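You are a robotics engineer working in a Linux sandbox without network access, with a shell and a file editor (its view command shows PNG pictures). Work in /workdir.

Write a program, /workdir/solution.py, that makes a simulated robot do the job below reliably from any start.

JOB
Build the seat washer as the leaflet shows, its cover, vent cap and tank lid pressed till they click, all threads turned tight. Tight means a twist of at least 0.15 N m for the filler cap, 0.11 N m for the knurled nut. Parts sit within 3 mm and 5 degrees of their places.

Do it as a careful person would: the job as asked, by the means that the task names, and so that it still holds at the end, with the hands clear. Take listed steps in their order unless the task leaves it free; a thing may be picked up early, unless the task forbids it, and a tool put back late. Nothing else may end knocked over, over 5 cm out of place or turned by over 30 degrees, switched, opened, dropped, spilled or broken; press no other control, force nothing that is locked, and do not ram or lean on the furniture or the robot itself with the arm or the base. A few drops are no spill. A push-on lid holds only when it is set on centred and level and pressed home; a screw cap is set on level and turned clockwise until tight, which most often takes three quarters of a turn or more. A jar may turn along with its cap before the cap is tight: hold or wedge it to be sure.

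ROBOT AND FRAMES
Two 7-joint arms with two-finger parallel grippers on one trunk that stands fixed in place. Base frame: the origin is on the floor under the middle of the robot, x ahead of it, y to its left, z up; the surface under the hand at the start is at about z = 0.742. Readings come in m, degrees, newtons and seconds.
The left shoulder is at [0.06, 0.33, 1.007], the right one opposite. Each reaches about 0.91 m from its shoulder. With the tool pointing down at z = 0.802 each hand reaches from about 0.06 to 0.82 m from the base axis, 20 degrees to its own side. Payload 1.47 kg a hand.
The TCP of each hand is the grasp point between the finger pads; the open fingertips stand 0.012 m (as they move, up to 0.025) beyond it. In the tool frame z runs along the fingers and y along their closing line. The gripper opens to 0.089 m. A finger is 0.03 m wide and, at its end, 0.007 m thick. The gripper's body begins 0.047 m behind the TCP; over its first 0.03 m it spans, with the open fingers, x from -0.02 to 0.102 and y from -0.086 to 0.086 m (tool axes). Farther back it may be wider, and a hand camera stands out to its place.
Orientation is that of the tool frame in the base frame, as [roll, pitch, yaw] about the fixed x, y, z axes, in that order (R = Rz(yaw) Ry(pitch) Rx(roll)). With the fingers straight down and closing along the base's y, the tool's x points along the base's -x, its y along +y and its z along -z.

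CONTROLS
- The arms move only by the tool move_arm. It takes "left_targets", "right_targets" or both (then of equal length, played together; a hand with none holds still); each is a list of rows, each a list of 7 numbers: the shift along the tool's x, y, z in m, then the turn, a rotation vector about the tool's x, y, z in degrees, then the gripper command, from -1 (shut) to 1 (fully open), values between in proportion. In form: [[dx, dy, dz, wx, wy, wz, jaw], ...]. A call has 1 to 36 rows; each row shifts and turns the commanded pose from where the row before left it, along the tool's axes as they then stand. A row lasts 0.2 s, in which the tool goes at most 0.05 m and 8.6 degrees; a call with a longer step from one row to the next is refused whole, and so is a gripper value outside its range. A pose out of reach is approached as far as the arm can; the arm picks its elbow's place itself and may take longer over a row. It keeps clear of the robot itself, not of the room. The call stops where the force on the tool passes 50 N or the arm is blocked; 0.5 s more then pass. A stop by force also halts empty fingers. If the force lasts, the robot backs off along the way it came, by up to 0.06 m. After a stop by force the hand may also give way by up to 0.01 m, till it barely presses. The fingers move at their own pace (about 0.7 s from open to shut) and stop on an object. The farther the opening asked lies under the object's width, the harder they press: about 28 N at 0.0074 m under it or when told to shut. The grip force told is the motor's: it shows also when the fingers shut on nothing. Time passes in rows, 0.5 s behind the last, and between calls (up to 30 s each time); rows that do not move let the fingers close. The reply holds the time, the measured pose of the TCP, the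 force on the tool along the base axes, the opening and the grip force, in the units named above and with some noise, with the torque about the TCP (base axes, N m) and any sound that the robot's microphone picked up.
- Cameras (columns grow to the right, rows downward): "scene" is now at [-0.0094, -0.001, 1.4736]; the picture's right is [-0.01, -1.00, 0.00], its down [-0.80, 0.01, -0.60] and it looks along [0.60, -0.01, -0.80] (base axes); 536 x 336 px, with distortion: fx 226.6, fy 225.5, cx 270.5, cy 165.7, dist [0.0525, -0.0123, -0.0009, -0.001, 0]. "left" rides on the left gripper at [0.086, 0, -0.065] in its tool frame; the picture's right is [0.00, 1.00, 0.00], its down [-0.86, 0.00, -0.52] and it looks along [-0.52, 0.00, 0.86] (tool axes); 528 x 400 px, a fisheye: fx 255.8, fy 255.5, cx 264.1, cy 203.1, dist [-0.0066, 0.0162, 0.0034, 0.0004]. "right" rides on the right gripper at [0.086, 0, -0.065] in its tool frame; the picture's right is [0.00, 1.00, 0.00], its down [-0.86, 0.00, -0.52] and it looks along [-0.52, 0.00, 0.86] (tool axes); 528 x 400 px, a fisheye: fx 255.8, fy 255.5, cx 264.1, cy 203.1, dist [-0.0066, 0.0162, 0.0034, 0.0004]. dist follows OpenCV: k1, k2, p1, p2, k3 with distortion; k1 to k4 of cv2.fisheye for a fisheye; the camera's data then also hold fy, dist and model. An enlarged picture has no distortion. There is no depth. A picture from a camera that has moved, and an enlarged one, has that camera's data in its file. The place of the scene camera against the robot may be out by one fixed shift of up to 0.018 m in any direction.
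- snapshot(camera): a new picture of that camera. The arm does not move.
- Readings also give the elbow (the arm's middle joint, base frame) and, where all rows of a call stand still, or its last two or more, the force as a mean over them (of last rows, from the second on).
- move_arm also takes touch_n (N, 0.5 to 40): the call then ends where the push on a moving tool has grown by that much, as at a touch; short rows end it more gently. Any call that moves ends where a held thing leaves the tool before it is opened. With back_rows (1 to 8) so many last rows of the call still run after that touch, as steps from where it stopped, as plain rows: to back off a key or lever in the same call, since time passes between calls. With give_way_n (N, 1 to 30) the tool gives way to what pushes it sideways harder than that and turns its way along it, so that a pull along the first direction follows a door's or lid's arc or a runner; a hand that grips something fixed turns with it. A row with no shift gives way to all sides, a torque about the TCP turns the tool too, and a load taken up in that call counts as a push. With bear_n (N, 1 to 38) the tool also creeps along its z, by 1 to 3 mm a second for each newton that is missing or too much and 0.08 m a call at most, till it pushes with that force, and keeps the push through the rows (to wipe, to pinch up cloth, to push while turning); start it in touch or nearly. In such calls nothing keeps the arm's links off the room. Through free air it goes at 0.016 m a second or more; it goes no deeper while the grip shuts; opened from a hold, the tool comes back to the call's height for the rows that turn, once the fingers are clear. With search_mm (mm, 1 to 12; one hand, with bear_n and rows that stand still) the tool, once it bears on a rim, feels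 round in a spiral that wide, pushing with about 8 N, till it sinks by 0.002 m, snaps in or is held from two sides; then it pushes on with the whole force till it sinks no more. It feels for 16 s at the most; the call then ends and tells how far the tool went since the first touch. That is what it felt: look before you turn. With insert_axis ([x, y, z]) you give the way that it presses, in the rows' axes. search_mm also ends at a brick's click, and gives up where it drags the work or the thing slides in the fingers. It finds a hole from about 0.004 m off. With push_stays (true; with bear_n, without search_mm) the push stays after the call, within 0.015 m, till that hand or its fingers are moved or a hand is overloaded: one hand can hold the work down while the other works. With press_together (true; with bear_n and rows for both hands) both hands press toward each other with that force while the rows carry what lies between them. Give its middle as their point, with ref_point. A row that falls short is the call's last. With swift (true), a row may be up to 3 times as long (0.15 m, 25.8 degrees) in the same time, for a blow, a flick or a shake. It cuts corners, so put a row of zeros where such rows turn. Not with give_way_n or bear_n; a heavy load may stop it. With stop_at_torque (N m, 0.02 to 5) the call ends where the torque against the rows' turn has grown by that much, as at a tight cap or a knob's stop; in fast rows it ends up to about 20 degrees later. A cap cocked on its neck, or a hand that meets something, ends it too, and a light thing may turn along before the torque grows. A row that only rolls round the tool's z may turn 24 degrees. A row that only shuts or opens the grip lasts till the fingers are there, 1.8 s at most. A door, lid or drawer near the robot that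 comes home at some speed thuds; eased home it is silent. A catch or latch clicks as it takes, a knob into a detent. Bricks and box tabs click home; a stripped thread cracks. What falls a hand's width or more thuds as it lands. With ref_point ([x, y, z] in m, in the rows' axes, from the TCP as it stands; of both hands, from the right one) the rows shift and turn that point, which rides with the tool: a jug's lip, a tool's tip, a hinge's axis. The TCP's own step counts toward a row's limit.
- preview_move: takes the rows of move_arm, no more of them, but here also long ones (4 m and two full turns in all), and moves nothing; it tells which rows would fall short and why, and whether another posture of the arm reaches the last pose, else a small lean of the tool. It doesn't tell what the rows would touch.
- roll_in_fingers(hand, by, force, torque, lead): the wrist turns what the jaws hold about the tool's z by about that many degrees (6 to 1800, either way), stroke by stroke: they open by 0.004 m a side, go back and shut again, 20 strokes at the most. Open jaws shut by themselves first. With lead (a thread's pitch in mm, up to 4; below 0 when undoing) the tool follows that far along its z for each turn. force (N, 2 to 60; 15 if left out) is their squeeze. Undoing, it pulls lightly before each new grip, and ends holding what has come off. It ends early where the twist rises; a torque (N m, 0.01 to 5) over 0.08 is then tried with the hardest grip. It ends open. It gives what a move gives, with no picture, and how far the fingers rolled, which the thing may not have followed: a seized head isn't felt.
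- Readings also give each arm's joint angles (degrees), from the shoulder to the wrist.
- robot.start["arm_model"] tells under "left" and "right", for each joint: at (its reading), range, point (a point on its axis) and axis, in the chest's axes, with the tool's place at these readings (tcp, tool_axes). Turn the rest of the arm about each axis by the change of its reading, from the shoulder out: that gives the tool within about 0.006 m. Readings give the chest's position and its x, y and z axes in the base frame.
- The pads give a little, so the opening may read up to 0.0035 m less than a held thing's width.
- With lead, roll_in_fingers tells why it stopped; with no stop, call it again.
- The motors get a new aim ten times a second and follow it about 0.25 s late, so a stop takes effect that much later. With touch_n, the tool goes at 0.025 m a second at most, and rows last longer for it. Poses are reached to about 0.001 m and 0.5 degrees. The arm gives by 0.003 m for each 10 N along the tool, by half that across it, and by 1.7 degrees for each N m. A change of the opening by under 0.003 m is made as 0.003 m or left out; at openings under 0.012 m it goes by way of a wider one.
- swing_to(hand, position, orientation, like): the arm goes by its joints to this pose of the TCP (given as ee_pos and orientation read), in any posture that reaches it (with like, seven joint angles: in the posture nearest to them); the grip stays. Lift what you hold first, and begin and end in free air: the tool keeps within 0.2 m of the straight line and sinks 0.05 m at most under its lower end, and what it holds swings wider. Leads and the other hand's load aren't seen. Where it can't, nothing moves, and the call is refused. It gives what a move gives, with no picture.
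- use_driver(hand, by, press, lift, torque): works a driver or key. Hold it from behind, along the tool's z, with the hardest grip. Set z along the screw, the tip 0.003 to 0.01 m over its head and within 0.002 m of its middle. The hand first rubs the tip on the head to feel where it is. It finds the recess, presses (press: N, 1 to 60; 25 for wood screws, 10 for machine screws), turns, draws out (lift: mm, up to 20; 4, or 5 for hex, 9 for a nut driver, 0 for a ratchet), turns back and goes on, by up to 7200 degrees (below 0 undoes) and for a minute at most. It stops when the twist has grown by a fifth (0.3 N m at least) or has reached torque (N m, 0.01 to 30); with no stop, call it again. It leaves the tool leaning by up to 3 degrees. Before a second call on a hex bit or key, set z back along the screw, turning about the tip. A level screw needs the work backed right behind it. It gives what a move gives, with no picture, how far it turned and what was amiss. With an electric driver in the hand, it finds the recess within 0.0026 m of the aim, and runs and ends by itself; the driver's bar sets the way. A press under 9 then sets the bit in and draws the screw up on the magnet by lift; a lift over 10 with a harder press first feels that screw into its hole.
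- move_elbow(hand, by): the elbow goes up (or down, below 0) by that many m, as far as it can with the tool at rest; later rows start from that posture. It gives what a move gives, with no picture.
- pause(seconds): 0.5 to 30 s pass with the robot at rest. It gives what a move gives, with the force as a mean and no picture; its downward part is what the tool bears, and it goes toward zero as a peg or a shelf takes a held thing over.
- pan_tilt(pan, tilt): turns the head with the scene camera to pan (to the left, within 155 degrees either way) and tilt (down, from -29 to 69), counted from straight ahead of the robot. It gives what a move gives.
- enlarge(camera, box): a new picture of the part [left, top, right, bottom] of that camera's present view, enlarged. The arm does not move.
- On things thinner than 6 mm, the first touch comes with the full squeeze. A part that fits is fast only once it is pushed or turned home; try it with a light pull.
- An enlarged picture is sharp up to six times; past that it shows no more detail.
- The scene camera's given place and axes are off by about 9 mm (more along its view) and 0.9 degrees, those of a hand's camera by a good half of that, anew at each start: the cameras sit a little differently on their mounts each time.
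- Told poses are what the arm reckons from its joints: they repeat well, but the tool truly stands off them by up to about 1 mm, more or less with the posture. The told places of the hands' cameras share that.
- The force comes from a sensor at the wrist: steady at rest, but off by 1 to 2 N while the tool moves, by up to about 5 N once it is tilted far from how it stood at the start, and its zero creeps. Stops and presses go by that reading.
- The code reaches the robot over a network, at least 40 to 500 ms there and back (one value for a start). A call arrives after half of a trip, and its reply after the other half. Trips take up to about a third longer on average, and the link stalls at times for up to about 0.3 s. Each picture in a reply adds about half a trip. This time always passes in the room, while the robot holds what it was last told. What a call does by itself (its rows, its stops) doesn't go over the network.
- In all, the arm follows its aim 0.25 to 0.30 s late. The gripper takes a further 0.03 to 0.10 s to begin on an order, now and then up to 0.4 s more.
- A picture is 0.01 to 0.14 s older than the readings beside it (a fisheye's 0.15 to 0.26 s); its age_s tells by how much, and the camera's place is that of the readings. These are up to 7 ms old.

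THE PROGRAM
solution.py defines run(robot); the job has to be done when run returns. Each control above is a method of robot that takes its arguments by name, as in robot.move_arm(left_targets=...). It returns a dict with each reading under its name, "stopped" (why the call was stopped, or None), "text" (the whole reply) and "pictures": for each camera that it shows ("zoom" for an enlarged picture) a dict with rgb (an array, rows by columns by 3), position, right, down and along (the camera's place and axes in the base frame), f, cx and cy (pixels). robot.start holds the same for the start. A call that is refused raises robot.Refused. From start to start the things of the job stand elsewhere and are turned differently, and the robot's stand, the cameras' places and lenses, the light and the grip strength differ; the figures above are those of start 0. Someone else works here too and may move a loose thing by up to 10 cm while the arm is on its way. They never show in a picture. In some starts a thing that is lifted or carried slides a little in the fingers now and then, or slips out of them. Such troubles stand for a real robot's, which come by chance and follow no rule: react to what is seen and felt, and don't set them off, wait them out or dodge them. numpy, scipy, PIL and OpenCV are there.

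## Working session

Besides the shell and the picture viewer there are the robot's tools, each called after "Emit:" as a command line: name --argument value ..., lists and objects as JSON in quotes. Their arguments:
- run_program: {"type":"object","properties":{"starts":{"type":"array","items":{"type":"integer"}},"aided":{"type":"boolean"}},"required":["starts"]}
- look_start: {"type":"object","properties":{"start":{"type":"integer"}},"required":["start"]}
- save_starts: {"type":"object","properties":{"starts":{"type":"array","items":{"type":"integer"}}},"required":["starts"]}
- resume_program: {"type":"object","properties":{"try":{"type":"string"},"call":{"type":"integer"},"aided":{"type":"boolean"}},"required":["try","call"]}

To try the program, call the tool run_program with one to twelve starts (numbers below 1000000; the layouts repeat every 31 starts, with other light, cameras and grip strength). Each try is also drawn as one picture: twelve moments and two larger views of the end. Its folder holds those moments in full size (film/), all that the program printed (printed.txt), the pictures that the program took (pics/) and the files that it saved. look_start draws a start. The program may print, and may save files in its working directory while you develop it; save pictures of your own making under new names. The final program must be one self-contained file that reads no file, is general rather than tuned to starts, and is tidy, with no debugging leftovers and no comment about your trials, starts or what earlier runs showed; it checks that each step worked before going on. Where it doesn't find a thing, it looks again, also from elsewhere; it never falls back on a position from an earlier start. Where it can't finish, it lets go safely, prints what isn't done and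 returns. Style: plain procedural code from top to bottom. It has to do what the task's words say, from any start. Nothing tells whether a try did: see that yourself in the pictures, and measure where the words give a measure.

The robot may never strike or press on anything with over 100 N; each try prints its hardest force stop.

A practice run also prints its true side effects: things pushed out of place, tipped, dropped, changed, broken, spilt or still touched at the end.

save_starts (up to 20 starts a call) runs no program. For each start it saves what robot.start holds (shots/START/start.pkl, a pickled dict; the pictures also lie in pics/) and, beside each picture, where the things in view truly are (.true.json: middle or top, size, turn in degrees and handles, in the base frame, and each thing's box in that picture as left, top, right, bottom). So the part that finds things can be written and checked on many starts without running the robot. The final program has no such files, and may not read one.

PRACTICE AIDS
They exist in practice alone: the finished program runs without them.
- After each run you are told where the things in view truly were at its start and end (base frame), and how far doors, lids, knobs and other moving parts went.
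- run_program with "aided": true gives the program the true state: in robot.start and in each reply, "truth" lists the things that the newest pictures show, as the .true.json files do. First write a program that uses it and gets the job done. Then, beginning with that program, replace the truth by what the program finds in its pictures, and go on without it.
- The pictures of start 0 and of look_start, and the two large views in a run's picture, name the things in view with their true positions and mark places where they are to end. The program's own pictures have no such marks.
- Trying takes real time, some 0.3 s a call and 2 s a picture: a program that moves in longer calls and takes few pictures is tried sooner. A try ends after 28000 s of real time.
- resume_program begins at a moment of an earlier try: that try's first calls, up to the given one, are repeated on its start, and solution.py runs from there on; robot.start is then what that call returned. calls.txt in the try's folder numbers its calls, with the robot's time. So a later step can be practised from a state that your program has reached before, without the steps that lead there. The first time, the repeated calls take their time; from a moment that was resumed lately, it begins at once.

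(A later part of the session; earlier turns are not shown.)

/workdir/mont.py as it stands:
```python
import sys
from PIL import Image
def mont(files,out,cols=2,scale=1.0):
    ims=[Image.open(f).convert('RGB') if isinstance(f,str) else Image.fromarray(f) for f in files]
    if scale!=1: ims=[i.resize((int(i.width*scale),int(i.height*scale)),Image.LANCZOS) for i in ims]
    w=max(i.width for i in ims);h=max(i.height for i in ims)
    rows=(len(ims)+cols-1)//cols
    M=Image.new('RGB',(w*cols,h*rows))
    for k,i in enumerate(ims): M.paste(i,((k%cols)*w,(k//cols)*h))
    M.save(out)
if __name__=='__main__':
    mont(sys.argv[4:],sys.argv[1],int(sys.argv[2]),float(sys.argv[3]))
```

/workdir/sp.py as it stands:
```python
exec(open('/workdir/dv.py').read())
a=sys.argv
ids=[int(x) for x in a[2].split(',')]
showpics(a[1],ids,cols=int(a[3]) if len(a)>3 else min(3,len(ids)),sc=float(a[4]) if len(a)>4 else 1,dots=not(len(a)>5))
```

View /workdir/runs/042_start101/film.png

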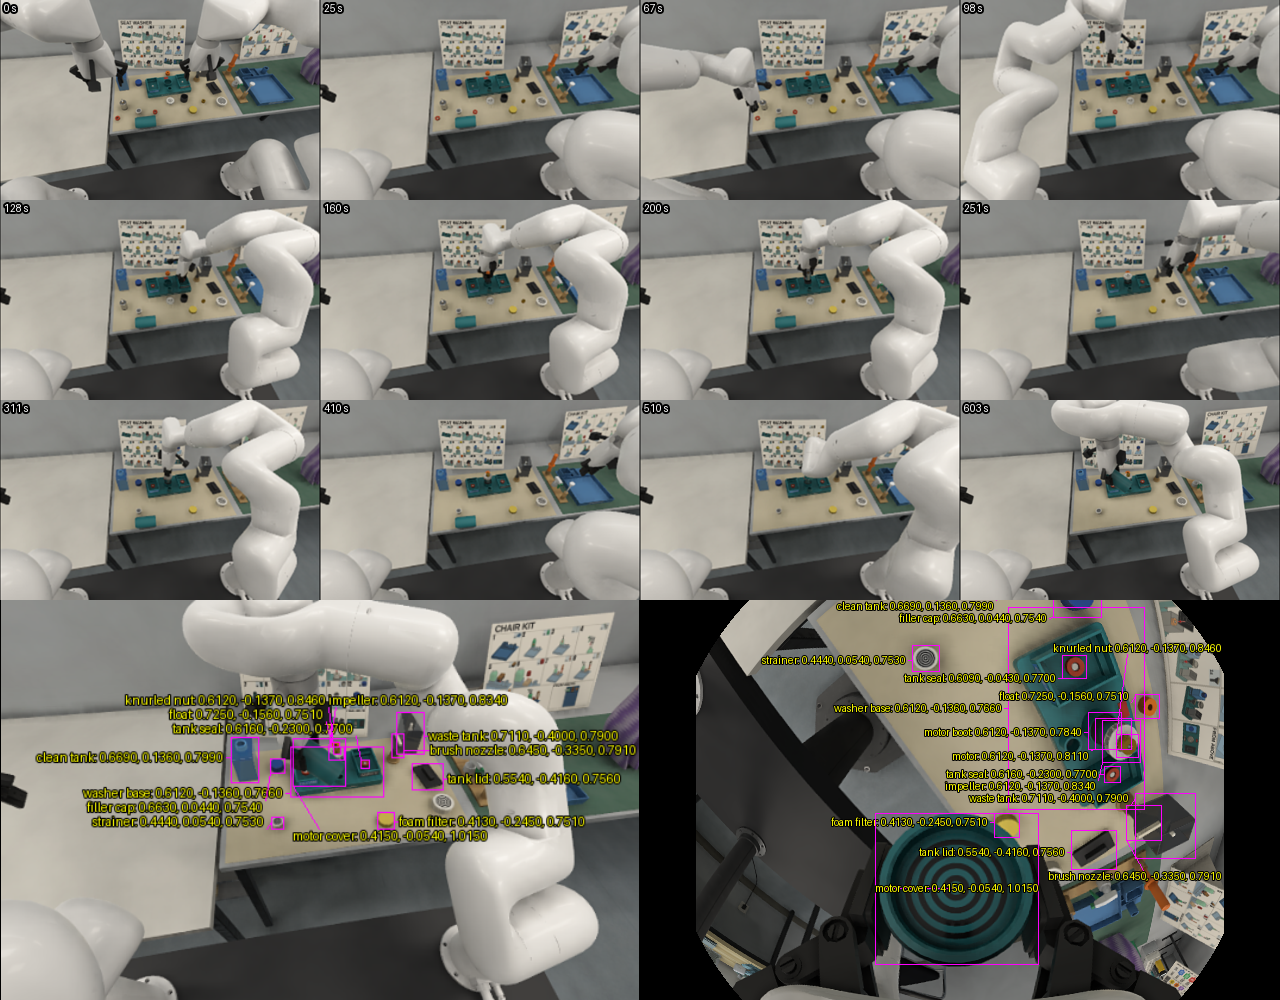

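```bash
cd /workdir; cat src/g_handling.py src/i_main.py
```

```text
# ---------------------------------------------------------------- handling parts

def place_of(step, like=None):
    """Where a step's part belongs; of the poses that come to the same, the one turned most like another."""
    to_come = [earlier for earlier in STEPS if earlier.name == step.parent and not fitted(earlier.name)]
    pose = (place_of(to_come[0]) if to_come else things[step.parent]["pose"]) @ shift(*step.place)
    if like is None:
        return pose
    spin = bearing((inverse(pose) @ like)[:3, 0])
    return pose @ turn(Z * (180 * np.round(spin / 180) if step.name in OBLONG else spin))


def sight_washer(picture, step):
    """Finds afresh what is built so far, and on it the part that carries a step's part. Returns whether it was seen."""
    base = levelled(things["base"]["pose"])
    relocate("base", raised(base, FLOOR - base[2, 3]))
    built = [done for done in STEPS[:STEPS.index(step)] if things[done.name]["fitted"]]
    for done in built:
        things[done.name]["pose"] = place_of(done, things[done.name]["pose"])
    names, base = ["base"] + [done.name for done in built], things["base"]["pose"]
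    washer = joined([(body(name)[0], (inverse(base) @ things[name]["pose"])[:3, 3]) for name in names])
    views, others, slack = [(picture, washer)], bodies(*names), (2, 2, 1, 0.15, 0.15, 0.4)
    _, nudged = sweep([picture], washer, [base], grid(0.7, (X, 2.8), (Y, 2.8)), 0.7, others)
    pose, share, count = refine(views, base, slack, others)
    nudged, nudged_share, _ = refine(views, nudged, slack, others, expected=base)
    if nudged_share > share + 0.04:
        pose, share = nudged, nudged_share
    if share < CLEARLY:
        _, moved = sweep([picture], washer, [base @ turn(Z * yaw) for yaw in np.arange(-3, 3.1, 0.75)],
                         grid(1, (X, 10), (Y, 10)), 1, others)
        moved, moved_share, _ = refine(views, moved, slack, others)
        if moved_share > max(share + 0.15, CLEARLY - 0.05):
            pose, share = moved, moved_share
    if DEBUG: note('   washer', round(share, 2), count, dstr(base, pose), pstr(pose)); _mark2(picture, pose)
    if count < 30 or share < PLAINLY:
        return False
    relocate("base", pose)
    if step.parent != "base":
        sight(picture, step.parent, 1.4, (0.7, 0.7, 0.2, 0.5, 0.5, 1), CLEARLY - 0.1)
    return True


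def sight_loose(picture, name):
    """Finds a loose part exactly. It may stand tilted, or lie the other way round."""
    before = things[name]["pose"]
    share = sight(picture, name, 8, (3, 3, 0.7, 0.2, 0.2, 3), PLAINLY)
    if share < CLEARLY:
        share = sight_askew(picture, name, [before], 4, max(share + 0.1, PLAINLY)) or share
    if not share:
        now["lost"] = name
        raise Trouble("it isn't where it was")
    if name == "cover" and lying(before) and turn_end_for_end([picture], (3, 3, 0.7, 0.2, 0.2, 3), (2, 1.5, 1, 0.6), 1.2):
        raise Trouble("it lies the other way round")
    if name == "waste" and rod_votes([picture], things[name]["pose"]) < 0:
        things[name]["pose"] = turned_over(name, things[name]["pose"])
        raise Trouble("it is the other way up")


def pick(plan):
    """Takes a part and returns its pose in the tool's frame."""
    name, hand = plan.name, plan.hand
    ready = plan.start @ plan.hold @ shift(z=-plan.back)
    take_turn(hand)
    swing(hand, at_height(hand, ready, HIGH))
    grip(hand, plan.pinch.width + (SNUG if plan.rescue else LEEWAY))
    if keep_track(wide(hand)):
        raise Trouble("something has been moved")
    top = carry(things[name]["pose"], body(name)[0]["edges"][:, :3])[:, 2].max()
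    rise = top + 12 - carry(ready, hand_balls(opening(hand))[:, :3])[:, 2].min()
    go(hand, at_height(hand, ready, max(OVER_ALL, ready[2, 3] + rise + 10 - FLOOR)))
    now["failed"].append(plan.start @ plan.hold)   # until it has worked
    lower(hand, leaned(hand, raised(ready, rise)))
    now["failed"].pop()
    sight_loose(look(hand, middle_of(name), 280 if name in OBLONG or lying(plan.start) else 200), name)
    grasp = (things[name]["pose"] if plan.rescue else squared(things[name]["pose"], things[name]["kind"])) @ plan.hold
    ready = grasp @ shift(z=-plan.back)
    try:
        lower(hand, raised(ready, min(rise - 3, 40)), ready, grasp)
        take_hold(hand, plan.pinch)
    except Trouble:
        now["failed"].append(grasp)
        raise
    now["held"] = plan._replace(start=things[name]["pose"])
    seen = inverse(tool(hand)) @ things[name]["pose"]
    in_hand = turn(Y * turn_of(seen @ plan.hold)[1]) @ inverse(plan.hold)
    middle = carry(plan.hold, Z * fingertip(plan.pinch.width))
    in_hand[:3, 3] += (carry(seen, middle) - carry(in_hand, middle)) * (1, 0, 1)
    now["in hand"] = in_hand


def held_pose():
    return tool(now["held"].hand) @ now["in hand"]


def tool_for(pose):
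    """The pose of the tool that has the held part in this pose."""
    return pose @ inverse(now["in hand"])


def convey(goal):
    """Carries the held part over whatever stands near its way, and lowers it to the goal."""
    name, hand = now["held"].name, now["held"].hand
    start, end = tool(hand), tool_for(goal)
    track = np.linspace(start[:2, 3], end[:2, 3], 12)
    tops = [carry(pose, model["edges"][:, :3])[:, 2].max() for model, pose in bodies(name)
            if np.linalg.norm(track - pose[:2, 3], axis=1).min() < model["radius"] + 130]
    load = np.vstack([carry(now["in hand"], body(name)[0]["edges"][:, :3]), hand_balls(opening(hand))[:, :3]])
    hangs = max(-(load @ between(hand, start, end, share)[2, :3]).min() for share in (0, 0.25, 0.5, 0.75, 1))
    level = max(max(tops, default=FLOOR) + 20 + max(hangs, 30), start[2, 3] + 30, end[2, 3] + 20)
    go(hand, leaned(hand, raised(start, 30)), step=15, within=99)
    go(hand, leaned(hand, raised(start, level - start[2, 3])), leaned(hand, raised(end, level - end[2, 3])), within=99)
    go(hand, end, step=5, touch_n=5)


def see_held(picture):
    """Notes how the held part sits in the fingers now."""
    name = now["held"].name
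    share = sight_held(picture, name, now["in hand"])
    now["in hand"] = inverse(picture["tool"]) @ things[name]["pose"]
    return share


def within_room(pose, rise):
    """Whether the hand can bring the held part down into a pose, as it sits in the fingers."""
    held, poses = now["held"], np.array([tool_for(raised(pose, by)) for by in (0, rise)])
    return spare_reach(held.hand, poses).min() > -1 and room(poses, held.pinch.width, bodies(held.name)).min() > -1


def press(hand, axis, force, rows, **options):
    now["told"][hand] = None
    return call("move_arm", **{hand + "_targets": [row(hand)] * int(np.clip(rows, 6, 36))}, bear_n=force,
                insert_axis=(axis @ tool(hand)[:3, :3]).tolist(), **options)


def let_go(hand, pinch, back=0):
    now["held"] = None
    grip(hand, pinch.width + 8)
    drawn = tool(hand) @ shift(z=-back)
    go(hand, *[drawn] * (back > 0), leaned(hand, raised(drawn, min(pinch.high - pinch.low + 15, 40))), step=12, within=99)


def set_down(pose):
    """Sets the held part down on the table; unless it stands on its foot there, it has to be found afresh."""
    held, kind = now["held"], kind_of(now["held"].name)
    convey(raised(pose, 30))
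    see_held(look(held.hand, carry(tool(held.hand), Z * 15), 280))
    go(held.hand, tool_for(raised(pose, 16 if lying(held.start) else 8)), step=15)
    move(held.hand, tool_for(raised(pose, -8)), step=2, touch_n=2.5)
    things[held.name]["pose"] = right_way_up(kind, pose)
    if lean_of(things[held.name]["pose"]) > 1:
        now["lost"] = held.name
    let_go(held.hand, held.pinch, held.back)


def height_over(seat, pose):
    return (inverse(seat) @ pose)[2, 3]


def ease_in(step, seat):
    """Lowers a soft part, which a push would turn in the fingers, into the mouth of its place.

    Where it meets the rim, it is lifted and tried a little to one side. Returns the seat as the hand felt it, if it did.
    """
    hand = now["held"].hand
    for aside in ((0, 0), (0.9, 0), (-0.9, 0), (0, 1.2), (0, -1.2), (1.8, 0), (-1.8, 0)):
        mouth = shift(*tool(hand)[:3, :2] @ aside * (1, 1, 0)) @ seat
        go(hand, tool_for(mouth @ shift(z=step.entry + 2)))
        move(hand, tool_for(mouth @ shift(z=step.entry - 6)), step=1, rest=1, touch_n=2.5)
        if height_over(seat, held_pose()) < step.entry - 4.5:
            return mouth
    return None


def line_up(step):
    """Looks at the held part and at its place, and returns the pose in which it will sit there."""
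    picture = look(now["held"].hand, carry(place_of(step), Z * (step.entry + 15)), 300)
    things[step.name]["pose"] = held_pose()
    if not sight_washer(picture, step):
        now["lost"] = "base"
        raise Trouble("the base isn't where it was")
    if see_held(picture) < FOUND:
        raise Trouble("it doesn't sit in the fingers as it should")
    seat = place_of(step, held_pose())
    if not within_room(seat, step.entry):
        raise Trouble("it has slid too far in the fingers")
    return seat


def push_in(step, seat, searches):
    """Pushes the held part down into its seat, feeling round for the way in if need be. Returns whether it went in."""
    hand = now["held"].hand
    move(hand, tool_for(seat @ shift(z=step.rest - 3)), step=4, touch_n=3)
    for options in [{}] + [{"search_mm": width} for width in searches]:
        press(hand, -seat[:3, 2], step.push, 6 + (height_over(seat, held_pose()) - step.rest) / 2, **options)
        if not holding(hand, now["held"].pinch):
            raise Trouble("it slipped out of the fingers")
        if height_over(seat, held_pose()) < step.rest + min(4, (step.entry - step.rest) / 2):
            things[step.name]["pose"] = seat @ shift(z=step.rest)
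            return True
    return False


def settle(step, feel):
    """Lines the held part up and lowers it into its place. Returns whether it went in."""
    hand, seat = now["held"].hand, line_up(step)
    if step.name in ("boot", "foam"):
        mouth = ease_in(step, seat)
        went_in = mouth is not None and push_in(step, mouth, [])
    else:
        go(hand, tool_for(seat @ shift(z=step.entry + 2)), step=5, touch_n=5)
        went_in = push_in(step, seat, [feel])
    if not went_in:
        go(hand, tool_for(seat @ shift(z=step.entry + 8)), step=10)
    return went_in


def sits_right(step, highest):
    """Whether a step's part is thought to sit level in its place, no higher over it than that."""
    pose = things[step.name]["pose"]
    off = inverse(place_of(step, pose)) @ pose
    return np.hypot(*off[:2, 3]) < 5 and -5 < off[2, 3] < highest + 3.5 and np.linalg.norm(turn_of(off)) < 5


def sight_seated(picture, step, highest):
    """Finds a part that has been set in its place. Returns the share of its edges that were found."""
    name = step.name
    sight_washer(picture, step)
    seat = place_of(step, things[name]["pose"])
    heights = np.linspace(0, highest, int(highest / 1.5) + 1) if name in now["fast"] else [highest]
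    things[name]["pose"] = sweep([picture], body(name)[0], [seat @ shift(z=z) for z in heights],
                                 grid(0.7, (X, 0.7), (Y, 0.7)), 0.7, bodies(name))[1]
    share = sight(picture, name, 1.4, (0.7, 0.7, 2, 2, 2, 1), PLAINLY)
    if share < 0.85:
        share = sight_askew(picture, name, [seat], min(step.entry, 30), max(share + 0.1, PLAINLY)) or share
    if DEBUG: note('   seated', name, round(share, 2), dstr(seat, things[name]["pose"]))
    return share


def second_look(hand, name):
    """A picture of a part from higher up and farther round it; the hand then comes back."""
    start, middle = aim(hand), middle_of(name)
    higher = leaned(hand, raised(start, 70))
    go(hand, higher, leaned(hand, turn(-Z * np.copysign(60, wrist_roll(hand, start)), middle) @ higher), within=99)
    picture = look(hand, middle, 220)
    go(hand, higher, start, within=99)
    return picture


def check_seated(step, hand, highest):
    """Looks whether a part sits in its place, no higher over it than that. If not, it counts as loose unless it is fast."""
    name = step.name
    share = sight_seated(look(hand, middle_of(name), 300), step, highest)
    if not (share and sits_right(step, highest)):
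        share = sight_seated(second_look(hand, name), step, highest)
    right = share > 0 and sits_right(step, highest)
    things[name]["fitted"] = right or name in now["fast"]
    if not share:
        now["lost"] = name
    if not right:
        raise Trouble("it doesn't sit right")


def put_on(step):
    """Fetches a step's part and sets it in its place."""
    for _ in range(8):
        plan, final = plan_step(step)
        pick(plan)
        if final:
            break
        set_down(plan.goal)
        if now["lost"]:
            seek(plan.name)
            now["lost"] = None
    else:
        raise Trouble("no hand can get it there")
    convey(place_of(step, plan.goal) @ shift(z=step.entry + 8))
    if not any(settle(step, feel) for feel in (3, 4, 5)):
        raise Trouble("it doesn't go in")
    let_go(plan.hand, plan.pinch)
    check_seated(step, plan.hand, step.rest)
# ---------------------------------------------------------------- the job

def clear_hands():
    """Puts down what is held and takes both hands up."""
    held = now["held"]
    if held and holding(held.hand, held.pinch):
        places = [shift(*place) @ turn(Z * bearing(held_pose()[:3, 0])) for place in free_places(held.name, bodies(held.name))]
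        on_table = lying(held.start) or held.start[2, 3] < FLOOR + 8
        set_down(next((pose for pose in [held.start] * int(on_table) + places if within_room(pose, 30)), held.start))
    elif held:
        things[held.name]["pose"] = shift(*held_pose()[:2, 3], FLOOR)
        now.update(held=None, lost=held.name)
    for hand in sorted(SIDE, key=lambda hand: -tool(hand)[2, 3]):
        if now["reply"][hand + "_grasp_force"] > 0.5:
            grip(hand, opening(hand) + 10)
        withdraw(hand)
        if tool(other(hand))[2, 3] < FLOOR + HIGH - 10:
            park(hand)


def fit(step):
    """Does one step of the leaflet, starting it afresh when something goes wrong."""
    now.update(step=step.name, failed=[])
    for _ in range(10):
        try:
            clear_hands()
            for name in (now["lost"], None if step.name in things else step.name):
                if name:
                    seek(name)
                if name == step.name:
                    things[name]["fitted"] = name in now["fast"] or sits_right(step, step.rest)
            now["lost"] = None
            if not things[step.name]["fitted"]:
                put_on(step)
            if step.fastening == "click":
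                click(step)
            if step.fastening == "thread":
                screw(step)
            return
        except (Trouble, now["robot"].Refused) as trouble:
            print(f"{step.name}: {trouble}")
    raise Impasse(f"the {step.name} can't be fitted")


def check_catches():
    """Presses once more if a catch was heard to come open; the vent passes the push on to the cover."""
    for step in STEPS:
        if step.name in ("vent", "lid") and now["catches"] < len(CLICKS):
            fit(step)
    if now["catches"] < len(CLICKS):
        raise Impasse("a catch has come open")


def run(robot):
    things.clear()
    now.update(robot=robot, reply=robot.start, mount={}, mat={}, told={},
               asked=dict.fromkeys(SIDE, FULLY_OPEN), step=None, held=None, lost=None, fast=set(), catches=0)
    to_do = [step.name for step in STEPS] + ["the last check"]
    try:
        for hand in SIDE:
            calibrate(hand)
        survey()
        for step in STEPS:
            fit(step)
            to_do.remove(step.name)
        check_catches()
        to_do.clear()
    except (Impasse, Trouble, robot.Refused) as trouble:
        print(f"Giving up: {trouble}.")
    try:
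        clear_hands()
        for hand in SIDE:
            park(hand)
    except (Trouble, robot.Refused) as trouble:
        print(f"The hands aren't parked: {trouble}.")
    print("Not done: " + ", ".join(to_do) if to_do else "The seat washer is built.")
```

```bash
cd /workdir; grep -n "PLAN" runs/042_start101/log.txt | cut -c1-200 | tail -8; awk '/PLAN.*cover/{f=1} f' runs/042_start101/log.txt | sed -E 's/\s+/ /g' | cut -c1-330 | head -48
```

```text
51:PLAN first seal final 31 left pinch 25.8 back 0 tilt 8 from [425. 170. 742.] roll -34 to [608. -42. 766.] roll -66
80:PLAN second seal final 26 right pinch 25.8 back 0 tilt 0 from [434. -34. 742.] roll -53 to [ 617. -230.  767.] roll 37
111:PLAN boot final 14 right pinch 42.6 back 0 tilt 0 from [ 492. -212.  742.] roll -15 to [ 613. -137.  766.] roll -2
142:PLAN motor final 12 right pinch 35.6 back 0 tilt 0 from [490. 133. 742.] roll -16 to [ 612. -136.  770.] roll -1
172:PLAN impeller final 8 right pinch 46.8 back 0 tilt 0 from [ 495. -130.  742.] roll 5 to [ 613. -136.  829.] roll -1
203:PLAN nut final 12 right pinch 21.6 back 0 tilt 0 from [ 463. -321.  742.] roll 14 to [ 610. -137.  841.] roll -1
341:PLAN cover final 20 right pinch 58 back 0 tilt 60 from [365. -30. 771.] roll 30 to [ 612. -136.  766.] roll -3
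PLAN cover final 20 right pinch 58 back 0 tilt 60 from [365. -30. 771.] roll 30 to [ 612. -136. 766.] roll -3
#229 471s swing L 0 [379.7, 499.7, 1041.7] F [0.2, 0.2, -0.1] Tz -0.03 g 54.4 0.1 J[-64, -37, 24, 137, 26, 68, -50] 
#230 474s swing R 0 [366.4, 53.7, 992.1] F [1.6, -0.3, -0.2] Tz -0.12 g 30.1 0.1 J[62, 26, -5, 78, -13, 102, -30] 
#231 476s move_ R 3 [366.7, 53.1, 991.8] F [1.5, -0.6, -0.1] Tz -0.11 g 72.0 0.0 
#232 picture right
 search vent 1 0.41 [ 440.4 -424.06 742. ] tilt 0.0 yaw 0.3
 search nozzle 1 0.36 [ 675.38 -369.68 742. ] tilt 0.0 yaw 149.7
#233 480s move_ R 5 [366.6, 53.1, 872.3] F [1.7, -0.4, -0.2] Tz -0.12 g 72.0 0.1 
#234 483s move_ R 11 {'touch_n': 5} [367.0, 52.6, 830.8] F [1.7, -0.5, -0.2] Tz -0.12 g 72.0 0.0 J[61, 34, -3, 93, -13, 80, -25] 
#235 picture right
 sight cover 0.8 d[-0.5 -0.64 1.33] r[-0.49 0.02 -0.25] [364.15 -31.08 772.23] tilt 90.5 yaw -92.0
 ends [83.9, 14.6, 34.9, 19.5]
#236 487s move_ R 15 {'touch_n': 5} [367.2, 52.8, 778.4] F [1.6, -0.4, 0.0] Tz -0.11 g 72.0 0.0 J[60, 39, -3, 94, -14, 75, -24] 
#237 489s move_ R 5 [367.1, 53.0, 778.6] F [1.7, -0.3, 0.1] Tz -0.13 g 58.0 27.5 
#238 491s move_ R 5 [367.3, 52.9, 808.8] F [1.9, -0.4, -0.9] Tz -0.15 g 58.0 27.1 
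#239 496s move_ R 20 [606.0, -137.7, 964.5] F [0.2, 0.0, -0.8] Tz 0.03 g 57.6 26.8 J[77, 10, -56, 121, 169, 6, -160] 
#240 498s move_ R 7 {'touch_n': 5} [605.1, -138.2, 944.5] F [0.3, 0.0, -0.4] Tz 0.03 g 57.6 26.8 
#241 picture right
 washer 0.86 96 d[-0.47 0.27 0.21] r[0.03 0.13 0.21] [ 611.59 -135.9 742.21] tilt 0.1 yaw -87.6
 held cover 0.69 d[12.57 -0.46 15.43] r[ 0.04 13.27 0.4 ]
#242 501s move_ R 4 {'touch_n': 5} [605.2, -138.7, 940.4] F [1.0, -0.2, -0.8] Tz 0.06 g 57.6 26.8 
#243 502s move_ R 23 {'touch_n': 3} [605.6, -137.8, 929.9] F [1.0, 0.2, -0.3] Tz 0.02 g 57.6 26.6 J[40, 13, -11, 117, 123, -8, -113] stopped in row 5 (right hand): TOUCH 
#244 510s move_ R 36 {'bear_n': 10, 'insert_axis': [-0.73, -0.01, 0.69]} [607.6, -137.2, 927.0] F [1.3, -0.1, 9.4] Tz 0.07 g 57.6 26.4 J[48, 14, -21, 116, 128, -6, -117] 
 pressed cover ['d[ 4.13 1.41 75.98] r[ 0.34 -0.83 -0. ]']
#245 527s move_ R 36 {'bear_n': 10, 'insert_axis': [-0.74, -0.0, 0.68], 'search_mm': 3} [608.9, -136.0, 927.1] F [-0.1, -0.7, 9.2] Tz 0.01 g 57.6 27.0 J[46, 14, -18, 117, 124, -6, -113] {'the right tool went since the first touch': [0.0016, 0.0012, 0.0001]}
 pressed cover ['d[ 5.16 2.49 76.05] r[ 0.21 -0.66 -0. ]']
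#246 529s move_ R 4 [604.1, -137.7, 939.7] F [1.4, 0.1, 0.4] Tz 0.04 g 57.6 26.5 
#247 530s move_ R 3 [604.8, -138.6, 943.9] F [0.4, 0.0, -0.6] Tz 0.02 g 57.6 27.0 
#248 picture right
 washer 0.9 121 d[-0.5 0.11 0.25] r[-0.01 0.03 -0.11] [ 611.1 -135.79 742.25] tilt 0.0 yaw -87.7
 held cover 0.65 d[-0.51 -0.13 -0.3 ] r[ 0.02 -0.22 0.09]
#249 532s move_ R 4 {'touch_n': 5} [603.9, -137.8, 941.0] F [0.0, -0.1, 3.0] Tz 0.05 g 57.6 26.6 
#250 534s move_ R 23 {'touch_n': 3} [604.0, -137.7, 940.9] F [0.0, 0.0, 0.5] Tz 0.02 g 57.6 26.7 J[41, 12, -11, 119, 115, -9, -105] stopped in row 2 (right hand): TOUCH 
#251 542s move_ R 36 {'bear_n': 10, 'insert_axis': [-0.73, -0.01, 0.68]} [604.6, -137.5, 940.7] F [-0.5, -0.1, 9.2] Tz 0.03 g 57.6 26.8 J[43, 12, -14, 118, 116, -9, -106] 
 pressed cover ['d[ 0.95 0.43 89.43] r[ 0.06 -0.39 -0. ]']
#252 558s move_ R 36 {'bear_n': 10, 'insert_axis': [-0.73, -0.01, 0.68], 'search_mm': 4} [604.3, -137.8, 940.7] F [-0.2, -0.2, 6.4] Tz 0.03 g 57.6 27.0 J[42, 11, -12, 119, 113, -8, -103] {'the right tool went since the first touch': [-0.0004, -0.0003, 0.0]}
 pressed cover ['d[ 0.62 0.21 89.43] r[ 0.06 -0.39 -0. ]']
#253 560s move_ R 3 [604.2, -137.6, 941.0] F [0.6, 0.0, 1.6] Tz 0.06 g 57.6 26.5 
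#254 561s move_ R 3 [604.1, -138.2, 943.7] F [0.3, 0.1, -0.5] Tz 0.01 g 57.6 26.5 
#255 picture right
 washer 0.97 117 d[0.63 0.07 0.18] r[-0.01 0.01 -0.01] [ 611.73 -135.72 742.18] tilt 0.0 yaw -87.7
 held cover 0.65 d[-0.42 -0.09 -0.31] r[ 0.02 -0.29 0.07]
#256 563s move_ R 3 {'touch_n': 5} [604.1, -136.7, 941.0] F [-0.2, 0.7, 0.4] Tz 0.01 g 57.6 26.9 stopped in row 2 (right hand): TOUCH 
!!! cover: the arm was stopped on its way
#257 565s move_ R 5 [604.9, -137.8, 971.0] F [0.4, 0.0, -0.6] Tz 0.02 g 57.6 26.4 
#258 567s move_ R 17 [474.1, -32.9, 970.8] F [1.1, 0.2, -0.1] Tz 0.01 g 57.6 26.6 J[13, 56, 65, 55, 132, -94, -175] {'right hand out of reach, approached as far as the arm can': 'row 9 (row 9: joint 6, 7 at its end (1 is at the shoulder); short by 0.007 m and 3.0 degrees)'}
#259 568s move_ R 9 [472.2, -32.9, 970.5] F [1.2, -0.2, 0.1] Tz 0.0 g 57.6 26.3 J[13, 56, 65, 55, 132, -94, -176] {'right hand out of reach, approached as far as the arm can': 'row 1 (row 1: joint 6, 7 at its end (1 is at the shoulder); short by 0.018 m and 7.0 degrees)'}
#260 569s move_ R 9 [471.5, -32.4, 970.5] F [1.2, 0.0, 0.1] Tz 0.0 g 57.6 27.0 J[13, 56, 65, 55, 131, -95, -176] {'right hand out of reach, approached as far as the arm can': 'row 1 (row 1: joint 6, 7 at its end (1 is at the shoulder); short by 0.018 m and 7.0 degrees)'}
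```

```bash
cd /workdir; cat src/f_planning.py; cat dev.py | head -80
```

```text
# ---------------------------------------------------------------- planning
# The ways to pinch each kind of part, the best first: its width there, the heights over its foot between which the
# pads touch it, the bearing of the line that the fingers close along (None: any), and how far they squeeze.

Pinch = namedtuple("Pinch", "width low high closing squeeze breadth offset", defaults=[0, 0])
PINCHES = {
    "seal": [Pinch(25.8, 1.2, 8.5, None, 3.2)],
    "boot": [Pinch(42.6, 26, 36, None, 11)],
    "motor": [Pinch(35.6, 35, 54, None, 8), Pinch(35.6, 10, 35, None, 8)],
    "impeller": [Pinch(46.8, 1.5, 12, None, 8)],
    "nut": [Pinch(21.6, 5, 13, None, 14)],
    "cover": [Pinch(58, 74, 97, None, 8)],
    "foam": [Pinch(43.6, 9, 18, None, 16)],
    "vent": [Pinch(58.4, 4, 21, None, 8)],
    "clean": [Pinch(58.6, 68, 95, 0, 8), Pinch(32, 98, 114, None, 8)],
    "strainer": [Pinch(30.8, 16, 23, None, 6)],
    "cap": [Pinch(41.6, 5, 23, None, 8)],
    "waste": [Pinch(59, 70, 96, 0, 8), Pinch(9, 71, 87, None, 9)],
    "float": [Pinch(29.8, 5, 18, None, 6)],
    "lid": [Pinch(16.3, 14, 27.5, 0, 8), Pinch(52.4, 14, 27.5, 90, 8)],
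    "nozzle": [Pinch(54.2, 62, 80, 0, 8), Pinch(16.3, 62, 80, 90, 8)],
}
LEEWAY = 14           # how much wider than a part the fingers are opened round it
EASY, HARD = 36, 60   # the costs of a plan that needs no second thought, and of one that is a last resort

# A plan takes a part from its start to a goal with one hand. hold is the tool's pose in the part's frame. The hand
# comes straight down to a point that lies back from there along the fingers. A rescue is for a part that has fallen.
Plan = namedtuple("Plan", "cost name hand pinch hold start goal back rescue", defaults=[None] * 6 + [0, False])


def hold(pinch, spin, tilt):
    """The tool's pose on a standing part. A tilted pad is set off so that its low corner does the holding."""
    aside = np.clip(0.4 * tilt, -12, 12) * (pinch.high - pinch.low < 15)
    tip = pinch.low + (15 - abs(aside)) * np.sin(np.radians(abs(tilt)))
    middle = (tip + pinch.high) / 2
    depth = (middle - tip) / np.cos(np.radians(tilt))
    return shift(z=middle) @ pointing(spin, tilt) @ shift(aside, 0, depth - fingertip(pinch.width))


def side_hold(pinch, spin, tilt):
    """The tool's pose on the upper end of a tall part that lies on its side."""
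    return turn(Z * spin) @ shift(z=pinch.high - 17) @ pointing(0, tilt) @ shift(z=14 - fingertip(pinch.width))


def squared(pose, kind):
    """The pose of a part that leans, set upright about its middle; the fingers needn't lean with it."""
    half = SHAPES[kind]["height"] / 2
    return pose if lying(pose) else levelled(pose @ shift(z=half)) @ shift(z=-half)


def balls_at(poses, gap):
    """The middles of the balls that fill the hand, for each pose of the tool, and their radii."""
    balls = hand_balls(gap)
    return balls[:, :3] @ poses[:, :3, :3].transpose(0, 2, 1) + poses[:, None, :3, 3], balls[:, 3]


def room(poses, gap, others):
    """For each pose of the tool, how near the hand comes to the other things."""
    points, radii = balls_at(poses, gap)
    nearest = np.full(points.shape[:2], 40.0)
    for model, pose in others:
        local = carry(inverse(pose), points)
        near = (np.hypot(local[..., 0], local[..., 1]) < model["radius"] + radii + 40) & (local[..., 2] < model["height"] + radii + 40)
        gaps = distance(model["solids"], local[near]) - np.broadcast_to(radii, near.shape)[near]
        nearest[near] = np.minimum(nearest[near], gaps)
    over_table = np.where(radii > 5, points[..., 2] - radii - FLOOR, 40)
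    return np.minimum(nearest, over_table).min(1)


def passes(kind, pose, holds, gap, back=0):
    """For each hold on a part in a pose, whether the hand gets there past the part itself."""
    aloft = raised(pose, 500)
    stages = [aloft @ holds] + [raised(aloft @ holds @ shift(z=-back), by) for by in (0, 12, 28, 50)]
    clear = np.ones(len(holds), bool)
    for stage in stages:
        clear[clear] = room(stage[clear], gap, [(SHAPES[kind], aloft)]) > 1
    return clear


def trespass(poses):
    """How far the hand stands out over the area of the parts, where it isn't known what stands."""
    (points, radii), (low, high) = balls_at(poses, 60), now["area"]
    beyond = np.maximum(np.maximum(low[1] - points[..., 1], points[..., 1] - high[1]), points[..., 0] - high[0])
    return np.maximum(beyond + radii - 0.5 * np.maximum(points[..., 2] - FLOOR - 150, 0), 0).max(1)


def view_blocked(poses, point, others):
    """For each pose of the tool, whether something stands between its camera and a point."""
    eyes = (poses @ CAMERA_MOUNT)[:, None, :3, 3]
    points = point + (eyes - point) * np.linspace(0.3, 0.9, 7)[:, None]
    return np.min([distance(model["solids"], carry(inverse(pose), points)).min(1) for model, pose in others], 0) < 2


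def failures(poses):
    """For each pose of the tool, how many grasps much like it have failed in this step."""
    return sum(np.abs((poses - failed) * (25, 25, 25, 1)).max((1, 2)) < 10 for failed in now["failed"])


def tilts(poses):
    """For each pose of the tool, how far it is from pointing down, and how far the line it closes along is from level."""
    return np.degrees(np.arccos(np.clip(-poses[:, 2, 2], -1, 1))), np.degrees(np.arcsin(np.minimum(np.abs(poses[:, 2, 1]), 1)))


def costs(hand, poses, gap, others, point, rise, ease, most_slant=11):
    """How bad each pose of the tool is for working at a point, coming from rise above it; a tilt of ease costs one."""
    reach = np.minimum(spare_reach(hand, poses), spare_reach(hand, raised(poses, rise)))
    cramped = np.maximum(260 - np.linalg.norm(to_wrist(hand, poses)[:, :2], axis=1), 0)
    roll, (tilt, slant) = np.abs(wrist_roll(hand, poses)), tilts(poses)
    live = (reach > 4) & (cramped < 90) & (roll < 150) & (slant < most_slant) & (tilt < 76)
    cost = np.where(live, (tilt / ease) ** 2 + (tilt > 2) + (roll / 90) ** 3 + 60 / np.maximum(reach, 1) + cramped / 6, np.inf)
    if live.any():
        poses = poses[live]
        free = np.min([room(raised(poses, by), gap, others) for by in (0, rise / 2, rise)], 0)
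        cost[live] += (np.where(free > 0.5, 60 / (np.maximum(free, 0) + 1), np.inf) + 8 * failures(poses)
                       + trespass(poses) / (2 if now["failed"] else 5) + 6 * view_blocked(poses, point, others))
    return cost


def cheapest(plans):
    return min(plans, key=lambda plan: plan.cost, default=Plan(np.inf))


def plan_move(name, start, goal, rise, others):
    """Chooses the hand and its hold on a part, and which way round the part is to come to its goal."""
    kind, best = things[name]["kind"], Plan(np.inf)
    start = squared(start, kind)
    if lying(start):
        holder, ease, angles = side_hold, 25, [sign * tilt for tilt in (45, 60, 30, 75, 20) for sign in (1, -1)]
    else:
        holder, ease, angles = hold, 8.5, sorted(range(-40, 41, 4), key=abs)
    for (rank, pinch), tilt in product(enumerate(PINCHES[kind]), angles):
        if not lying(start) and 2 * (tilt / ease) ** 2 + 8 * rank > best.cost:
            continue
        spins = np.arange(0, 360, 15) if pinch.closing is None else np.array([pinch.closing - 90, pinch.closing + 90])
        holds = np.array([holder(pinch, spin, tilt) for spin in spins])
        fits = passes(kind, start, holds, pinch.width + LEEWAY)
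        allowed = fits[:, None] & ((spins[:, None] - spins) % (180 if kind in OBLONG else 1) == 0)
        for hand in SIDE:
            taking = costs(hand, start @ holds, pinch.width + LEEWAY + 4, others, carry(start, Z * pinch.high), 40, ease)
            if taking.min() < best.cost:
                leaving = costs(hand, goal @ holds, pinch.width + 8, others, carry(goal, Z * rise), rise + 8, ease)
                both = np.where(allowed, taking[:, None] + leaving, np.inf) + 8 * rank
                first, last = np.unravel_index(both.argmin(), both.shape)
                best = cheapest([best, Plan(both.min(), name, hand, pinch, holds[first], start,
                                            goal @ holds[last] @ inverse(holds[first]))])
    return best


def free_places(name, others):
    """A few places among the parts where there is room to set one down, those that both hands reach first."""
    radius, (low, high) = SHAPES[things[name]["kind"]]["radius"], now["area"]
    places = grid(15, (X, 300), (Y, 500)) + (*(low + high) / 2, FLOOR)
    places = places[((places[:, :2] > low + 20 + radius) & (places[:, :2] < high - 20 - radius)).all(1)]
    free = np.min([distance(model["solids"], carry(inverse(pose), places + Z * 15)) for model, pose in others], 0) - radius
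    reach = np.array([np.linalg.norm((places - shoulder(hand))[:, :2], axis=1) for hand in SIDE])
    worth = np.minimum(free, 45) - np.maximum(reach.max(0) - 660, 0) / 8 - np.maximum(reach.min(0) - 660, 0)
    chosen = []
    for k in np.argsort(-worth):
        if free[k] > 12 and len(chosen) < 6 and all(np.linalg.norm(places[k] - place) > 50 for place in chosen):
            chosen.append(places[k])
    return chosen


def at_its_turn(step):
    """What will stand round a step's part when the steps before it are done."""
    to_come = [earlier for earlier in STEPS[:STEPS.index(step)] if not fitted(earlier.name)]
    return (bodies(step.name, *[earlier.name for earlier in to_come])
            + [(SHAPES[kind_of(earlier.name)], place_of(earlier)) for earlier in to_come])


def plan_relay(step, others, keep_off=()):
    """Plans to stand a step's part on a free place from which it is easier to take to its own."""
    name, then, best = step.name, at_its_turn(step), Plan(np.inf)
    kind, start = things[name]["kind"], things[name]["pose"]
    for place, yaw in product(free_places(name, [*others, *keep_off]), range(0, 180 if kind in OBLONG else 1, 45)):
        if best.cost > EASY - 6:
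            stop = shift(*place) @ turn(Z * yaw)
            there = plan_move(name, start, stop, 20, others)
            if there.cost < best.cost:
                onward = plan_move(name, stop, place_of(step), step.entry, then)
                best = cheapest([best, there._replace(cost=max(there.cost, onward.cost))])
    return best

# ================================================================ development hooks
import pickle, time, base64, traceback, os
np.set_printoptions(precision=2, suppress=True, linewidth=170)
DEV = {"calls": 0, "pics": 0, "truth": {}, "items": {}}
LOG = open("log.txt", "w")
def note(*a):
    LOG.write(' '.join(map(str, a)) + '\n'); LOG.flush()
def pstr(T): return '%s tilt %.1f yaw %.1f' % (T[:3, 3].round(2), angle_between(T[:3, 2], Z), bearing(T[:3, 0]))
def dstr(a, b):
    d = inverse(a) @ b
    return 'd%s r%s' % ((b - a)[:3, 3].round(2), turn_of(b @ inverse(a)).round(2))
_call = call
def call(control, **k):
    DEV["calls"] += 1
    try:
        r = _call(control, **k)
    except Exception as e:
        note('#%d' % DEV["calls"], control, 'REFUSED', e); raise
    if r.get("truth"): DEV["truth"] = r["truth"]
    if "clock" in r:
        h = k.get("hand") or ("left" if "left_targets" in k else "right" if "right_targets" in k else DEV.get("hand", "left"))
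        DEV["hand"] = h
        opts = {a: (np.round(b, 2).tolist() if isinstance(b, list) else b) for a, b in k.items() if a not in ("hand", "position", "orientation", "like") and not a.endswith("_targets")}
        extra = {a: b for a, b in r.items() if a not in DEV["keys"] and "joints allow" not in a and not a.startswith("stopped") and "mean force" not in a}
        note('#%d' % DEV["calls"], '%.0fs' % r["clock"], control[:5], h[0].upper(), len(k.get(h + "_targets", "")), opts or '', (np.array(r[h + "_ee_pos"]) * 1000).round(1).tolist(),
             'F', r[h + "_contact_force"], 'Tz', r[h + "_wrist_torque"][2], 'g %.1f' % (r[h + "_finger_gap"] * 1000), r[h + "_grasp_force"],
             ('J%s' % np.round(r[h + "_joint angles"]).astype(int).tolist()) if len(k.get(h + "_targets", "123456789")) > 8 and control != "pause" else '', (r["stopped"] or '').replace("the force on the tool changed by as much as was asked","TOUCH").split("; the commanded")[0], extra or '')
    return r
_enlarged = enlarged
def enlarged(hand, box, rows=None):
    p = _enlarged(hand, box, rows); DEV["pics"] += 1; p["id"] = DEV["calls"]; p["hand"] = hand
    ok, png = cv2.imencode('.png', p["rgb"])
    pickle.dump(dict({k: v for k, v in p.items() if k not in ("tone", "fields", "noise", "rgb")}, png=png, things=pickle.loads(pickle.dumps(things)), truth=DEV["truth"],
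                     now=plain_now()), open("p%04d.pkl" % p["id"], "wb"))
    note('#%d' % DEV["calls"], 'picture', hand)
    return p
def plain_now():
    d = {k: v for k, v in now.items() if k not in ("robot", "reply")}
    if d.get("held"): d["held"] = tuple(tuple(x) if isinstance(x, tuple) else x for x in d["held"])
    return d
def _mark(picture, name):
    if "id" in picture:
        with open("p%04d.pkl" % picture["id"], "ab") as f: pickle.dump((name, things[name]["pose"]), f)
def _mark2(picture, pose):
    if "id" in picture:
        with open("p%04d.pkl" % picture["id"], "ab") as f: pickle.dump(("base", pose), f)
_askew = sight_askew
def sight_askew(picture, name, *a, **k):
    s = _askew(picture, name, *a, **k); note('   askew', name, round(s, 2), pstr(things[name]["pose"])); _mark(picture, name); return s
_sight = sight
def sight(picture, name, *a, **k):
    before = things[name]["pose"]; s = _sight(picture, name, *a, **k)
    note('   sight', name, s if not isinstance(s, float) else round(s, 2), dstr(before, things[name]["pose"]), pstr(things[name]["pose"])); _mark(picture, name)
    return s
_sight_held = sight_held
def sight_held(picture, name, in_hand, *a, **k):
    s = _sight_held(picture, name, in_hand, *a, **k); d = inverse(picture["tool"]) @ things[name]["pose"]
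    note('   held', name, s if not isinstance(s, float) else round(s, 2), dstr(in_hand, d)); _mark(picture, name)
    return s
def checkpoint(tag, **extra):
    note('=== checkpoint', tag, 'call', DEV["calls"])
    pickle.dump(dict(now=plain_now(), things=things, calls=DEV["calls"], extra=extra), open("state_%s.pkl" % tag.replace(' ', '_'), "wb"))
def dev_begin(robot):
    DEV["keys"] = set(robot.start) | {"truth", "taken"}
    DEV["keys"] = {k for k in DEV["keys"] if k.startswith(("left_", "right_", "chest", "head")) or k in ("stopped", "text", "clock", "pictures", "arm_model", "truth")}
    if RESUME:
        s = pickle.loads(base64.b64decode(RESUME)); now.update(s["now"]); things.update(s["things"]); DEV["calls"] = s["calls"]
        now.update(robot=robot, reply=robot.start)
        if not isinstance(now["fast"], set):
            now["fast"] = {st.name for st in STEPS if st.fastening and things.get(st.name, {}).get("fitted")}
            now.update(catches=len(now["fast"] & set(CLICKS)), step=None, failed=[])
        if now["held"]: now["held"] = Plan(*now["held"])._replace(pinch=Pinch(*now["held"][3]))
        return s["extra"]
TRUE = {"washer base": "base", "clean tank": "clean", "strainer": "strainer", "waste tank": "waste", "float": "float", "motor boot": "boot", "motor": "motor", "impeller": "impeller",
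        "foam filter": "foam", "brush nozzle": "nozzle", "filler cap": "cap", "tank lid": "lid", "knurled nut": "nut", "motor cover": "cover", "tank seal": "seal", "vent cap": "vent"}

DEBUG = True
def true_of(kind, near):
    c = [t for t in DEV["truth"] if TRUE.get(t["name"]) == kind]
```

```bash
cd /workdir; cat dv.py; cat t64.py; python3 sp.py 042_start101 235,241,248,255 2 1.1; ls -t *.png /tmp/*.png | head -3
```

```text
import glob,pickle,sys,time
for f in sorted(glob.glob('/workdir/src/[a-y]_*.py')): exec(compile(open(f).read(),f,'exec'))
from mont import mont
now['failed']=[]
np.set_printoptions(precision=2,suppress=True,linewidth=170)
def oldpic(p,mount=None):
    T=np.eye(4);T[:3,3]=p['tool'][0]*1000;T[:3,:3]=p['tool'][1]
    return develop(dict(rgb=p['rgb'],f=p['f'],centre=np.array([p['cx'],p['cy']]),tool=T,camera=T@(CAMERA_MOUNT if mount is None else mount),gap=p.get('gap',.0888)*1000))
def oldmount(c):
    return CAMERA_MOUNT@shift(*c[:3]*1000)@turn(np.degrees(c[3:]))
def overlay(pic,items,sc=1,gamma=False):
    im=pic['rgb']
    if gamma: im=(np.sqrt(im/255.)*255).astype(np.uint8)
    im=cv2.resize(im,None,fx=sc,fy=sc,interpolation=cv2.INTER_CUBIC)
    for model,pose,others in items:
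        for p in pixels(pic,carry(pose,outline(pic,model,pose,others)[:,:3])):
            cv2.circle(im,(int(((p[0]+.5)*sc-.5)*16),int(((p[1]+.5)*sc-.5)*16)),14,(255,0,255),-1,cv2.LINE_AA,4)
    return im
def pstr(T): return '%s tilt %.1f yaw %.1f'%(T[:3,3].round(2),angle_between(T[:3,2],Z),bearing(T[:3,0]))
def fitparams(make,g,pics,poses,slack=(5,5,1.0,.3,.3,10),prior=0.3):
    """fit named dimensions of a model (edges only) over pictures"""
    from scipy.optimize import least_squares
    K=list(g);x0=np.array([g[k] for k in K],float);x=x0.copy();P0=list(poses);poses=list(poses);n=len(pics)
    for w in(2,1.5,1.0,.7,.5,.5):
        m=make(dict(zip(K,x)));M=[]
        for i,p in enumerate(pics):
            eye=p['camera'][:3,3];E=m['edges'];W=carry(poses[i],E[:,:3])
            ok=in_frame(p,pixels(p,W))&unhidden(W,eye,m,poses[i],-.35)&unhidden(W,eye,hand_shape(p['gap']),p['tool'],-.1)
            at,nr=edge_normals(p,poses[i],E);d,s=nearest_edges(p,at,nr,max(1.5,w*pixels_per_mm(p,poses[i][:3,3])));M.append((at+nr*d[:,None],nr,ok&(s>2)))
        def mk(i,d): return shift(*d[:3])@turn(d[3:],P0[i][:3,3])@P0[i]
        def res(v):
            E=make(dict(zip(K,v)))['edges'];D=v[len(K):].reshape(n,6)
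            return np.concatenate([((pixels(p,carry(mk(i,D[i]),E[:,:3]))-M[i][0])*M[i][1]).sum(1)*M[i][2] for i,p in enumerate(pics)]+[(v[:len(K)]-x0)*prior,(D/slack).ravel()*2])
        D=np.zeros(n*6) if w==2 else v[len(K):]
        v=least_squares(res,np.r_[x,D],loss='soft_l1',f_scale=.6,max_nfev=12).x;x=v[:len(K)];poses=[mk(i,v[len(K):].reshape(n,6)[i]) for i in range(n)]
    return dict(zip(K,x.round(2).tolist())),poses
def loadpic(run,i):
    f=open('/workdir/runs/%s/p%04d.pkl'%(run,i),'rb');p=pickle.load(f);p['rgb']=cv2.imdecode(p['png'],1);p['marks']=[]
    if int(run[:3])<30: p['camera']=p['tool']@FINGER_OFFSET@inverse(p['tool'])@p['camera']
    while True:
        try: p['marks'].append(pickle.load(f))
        except EOFError: break
    if p.get('mat') is None:
        try: p['mat']=mat_colour(p)
        except Exception: pass
    return develop(p)
def restore(p):
    things.clear();things.update(pickle.loads(pickle.dumps(p['things'])));now.update(p['now'])
def showpics(run,ids,out='v.png',cols=3,sc=1,dots=True,gamma=True):
    ims=[]
    for i in ids:
        p=loadpic(run,i);restore(p)
        for n,T in p['marks']: things[n]['pose']=T
        ims.append(overlay(p,[(*body(n),bodies(n)) for n in dict(p['marks'])] if dots else [],1,gamma)[::-1,::-1])
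    mont(ims,out,cols,sc)
import json
TRUE = {"washer base": "base", "clean tank": "clean", "strainer": "strainer", "waste tank": "waste", "float": "float", "motor boot": "boot", "motor": "motor", "impeller": "impeller",
        "foam filter": "foam", "brush nozzle": "nozzle", "filler cap": "cap", "tank lid": "lid", "knurled nut": "nut", "motor cover": "cover", "tank seal": "seal", "vent cap": "vent"}
def truth(s):
    d={}
    for c in ('scene','left','right'):
        t=json.load(open(f'/workdir/shots/{s}/pics/000_{c}.true.json'))
        for x in [v for v in t.values() if isinstance(v,list)][0] if isinstance(t,dict) else t: d[(x['name'],tuple(x['centre']))]=x
    return list(d.values())
def scene(s):
    things.clear()
    for t in truth(s):
        k=TRUE[t["name"]];n=k
        if k=="seal": n="second seal" if "first seal" in things else "first seal"
        T=shift(t["centre"][0]*1000,t["centre"][1]*1000,742)@turn(Z*t["yaw"])
        if t.get('tilt',0)>45: T=raised(T,29)@turn(Y*90)@shift(z=-52)
        things[n]={"kind":k,"pose":T,"fitted":False}
    P=np.array([t["pose"][:2,3] for t in things.values()]);now["area"]=(P.min(0)-30,P.max(0)+30);now['floor']=742
import os
def surveypics(run):
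    ids=sorted(int(f[1:5]) for f in os.listdir('/workdir/runs/'+run) if f[0]=='p' and f.endswith('.pkl'))
    P=[loadpic(run,i) for i in ids[4:10]];T={}
    for p in P:
        for t in p['truth']:
            if t['name'] in TRUE: T[(t['name'],tuple(t['centre']))]=t
    return P,list(T.values())
DEBUG=False
def note(*a): print(*a)
def _mark2(*a): pass
def dstr(a,b): return 'd%s r%s'%((b-a)[:3,3].round(2),turn_of(b@inverse(a)).round(2))
def picids(run): return sorted(int(f[1:5]) for f in os.listdir('/workdir/runs/'+run) if f[0]=='p' and f.endswith('.pkl'))
def rawpic(run,i):
    f=open('/workdir/runs/%s/p%04d.pkl'%(run,i),'rb');p=pickle.load(f);p['marks']=[]
    while True:
        try: p['marks'].append(pickle.load(f))
        except EOFError: break
    return p
def tr(p,kind,near=None):
    c=[t for t in p['truth'] if TRUE.get(t['name'])==kind]
    return min(c,key=lambda t:0 if near is None else np.linalg.norm(np.array(t['centre'])*1000-near)) if c else None
exec(open('dv.py').read())
H=pickle.load(open('/tmp/heldc.pkl','rb'))
for run,i,sh in H[int(sys.argv[1])::2]:
    p=loadpic(run,i);restore(p);old=[T for n,T in p['marks'] if n=='cover'][0]
    for n,T in p['marks']:
        if n=='base': relocate('base',T)
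    h=now['held'];now['held']=Plan(*h[:9])._replace(pinch=Pinch(*h[3]))
    s=sight_held(p,'cover',now['in hand']);new=things['cover']['pose'];A=inverse(p['tool'])
    print(run,i,sh,'%.2f'%s,dstr(A@old,A@new),'total',dstr(now['in hand'],A@new))
v.png
v2.png
v1.pngls: cannot access '/tmp/*.png': No such file or directory
```

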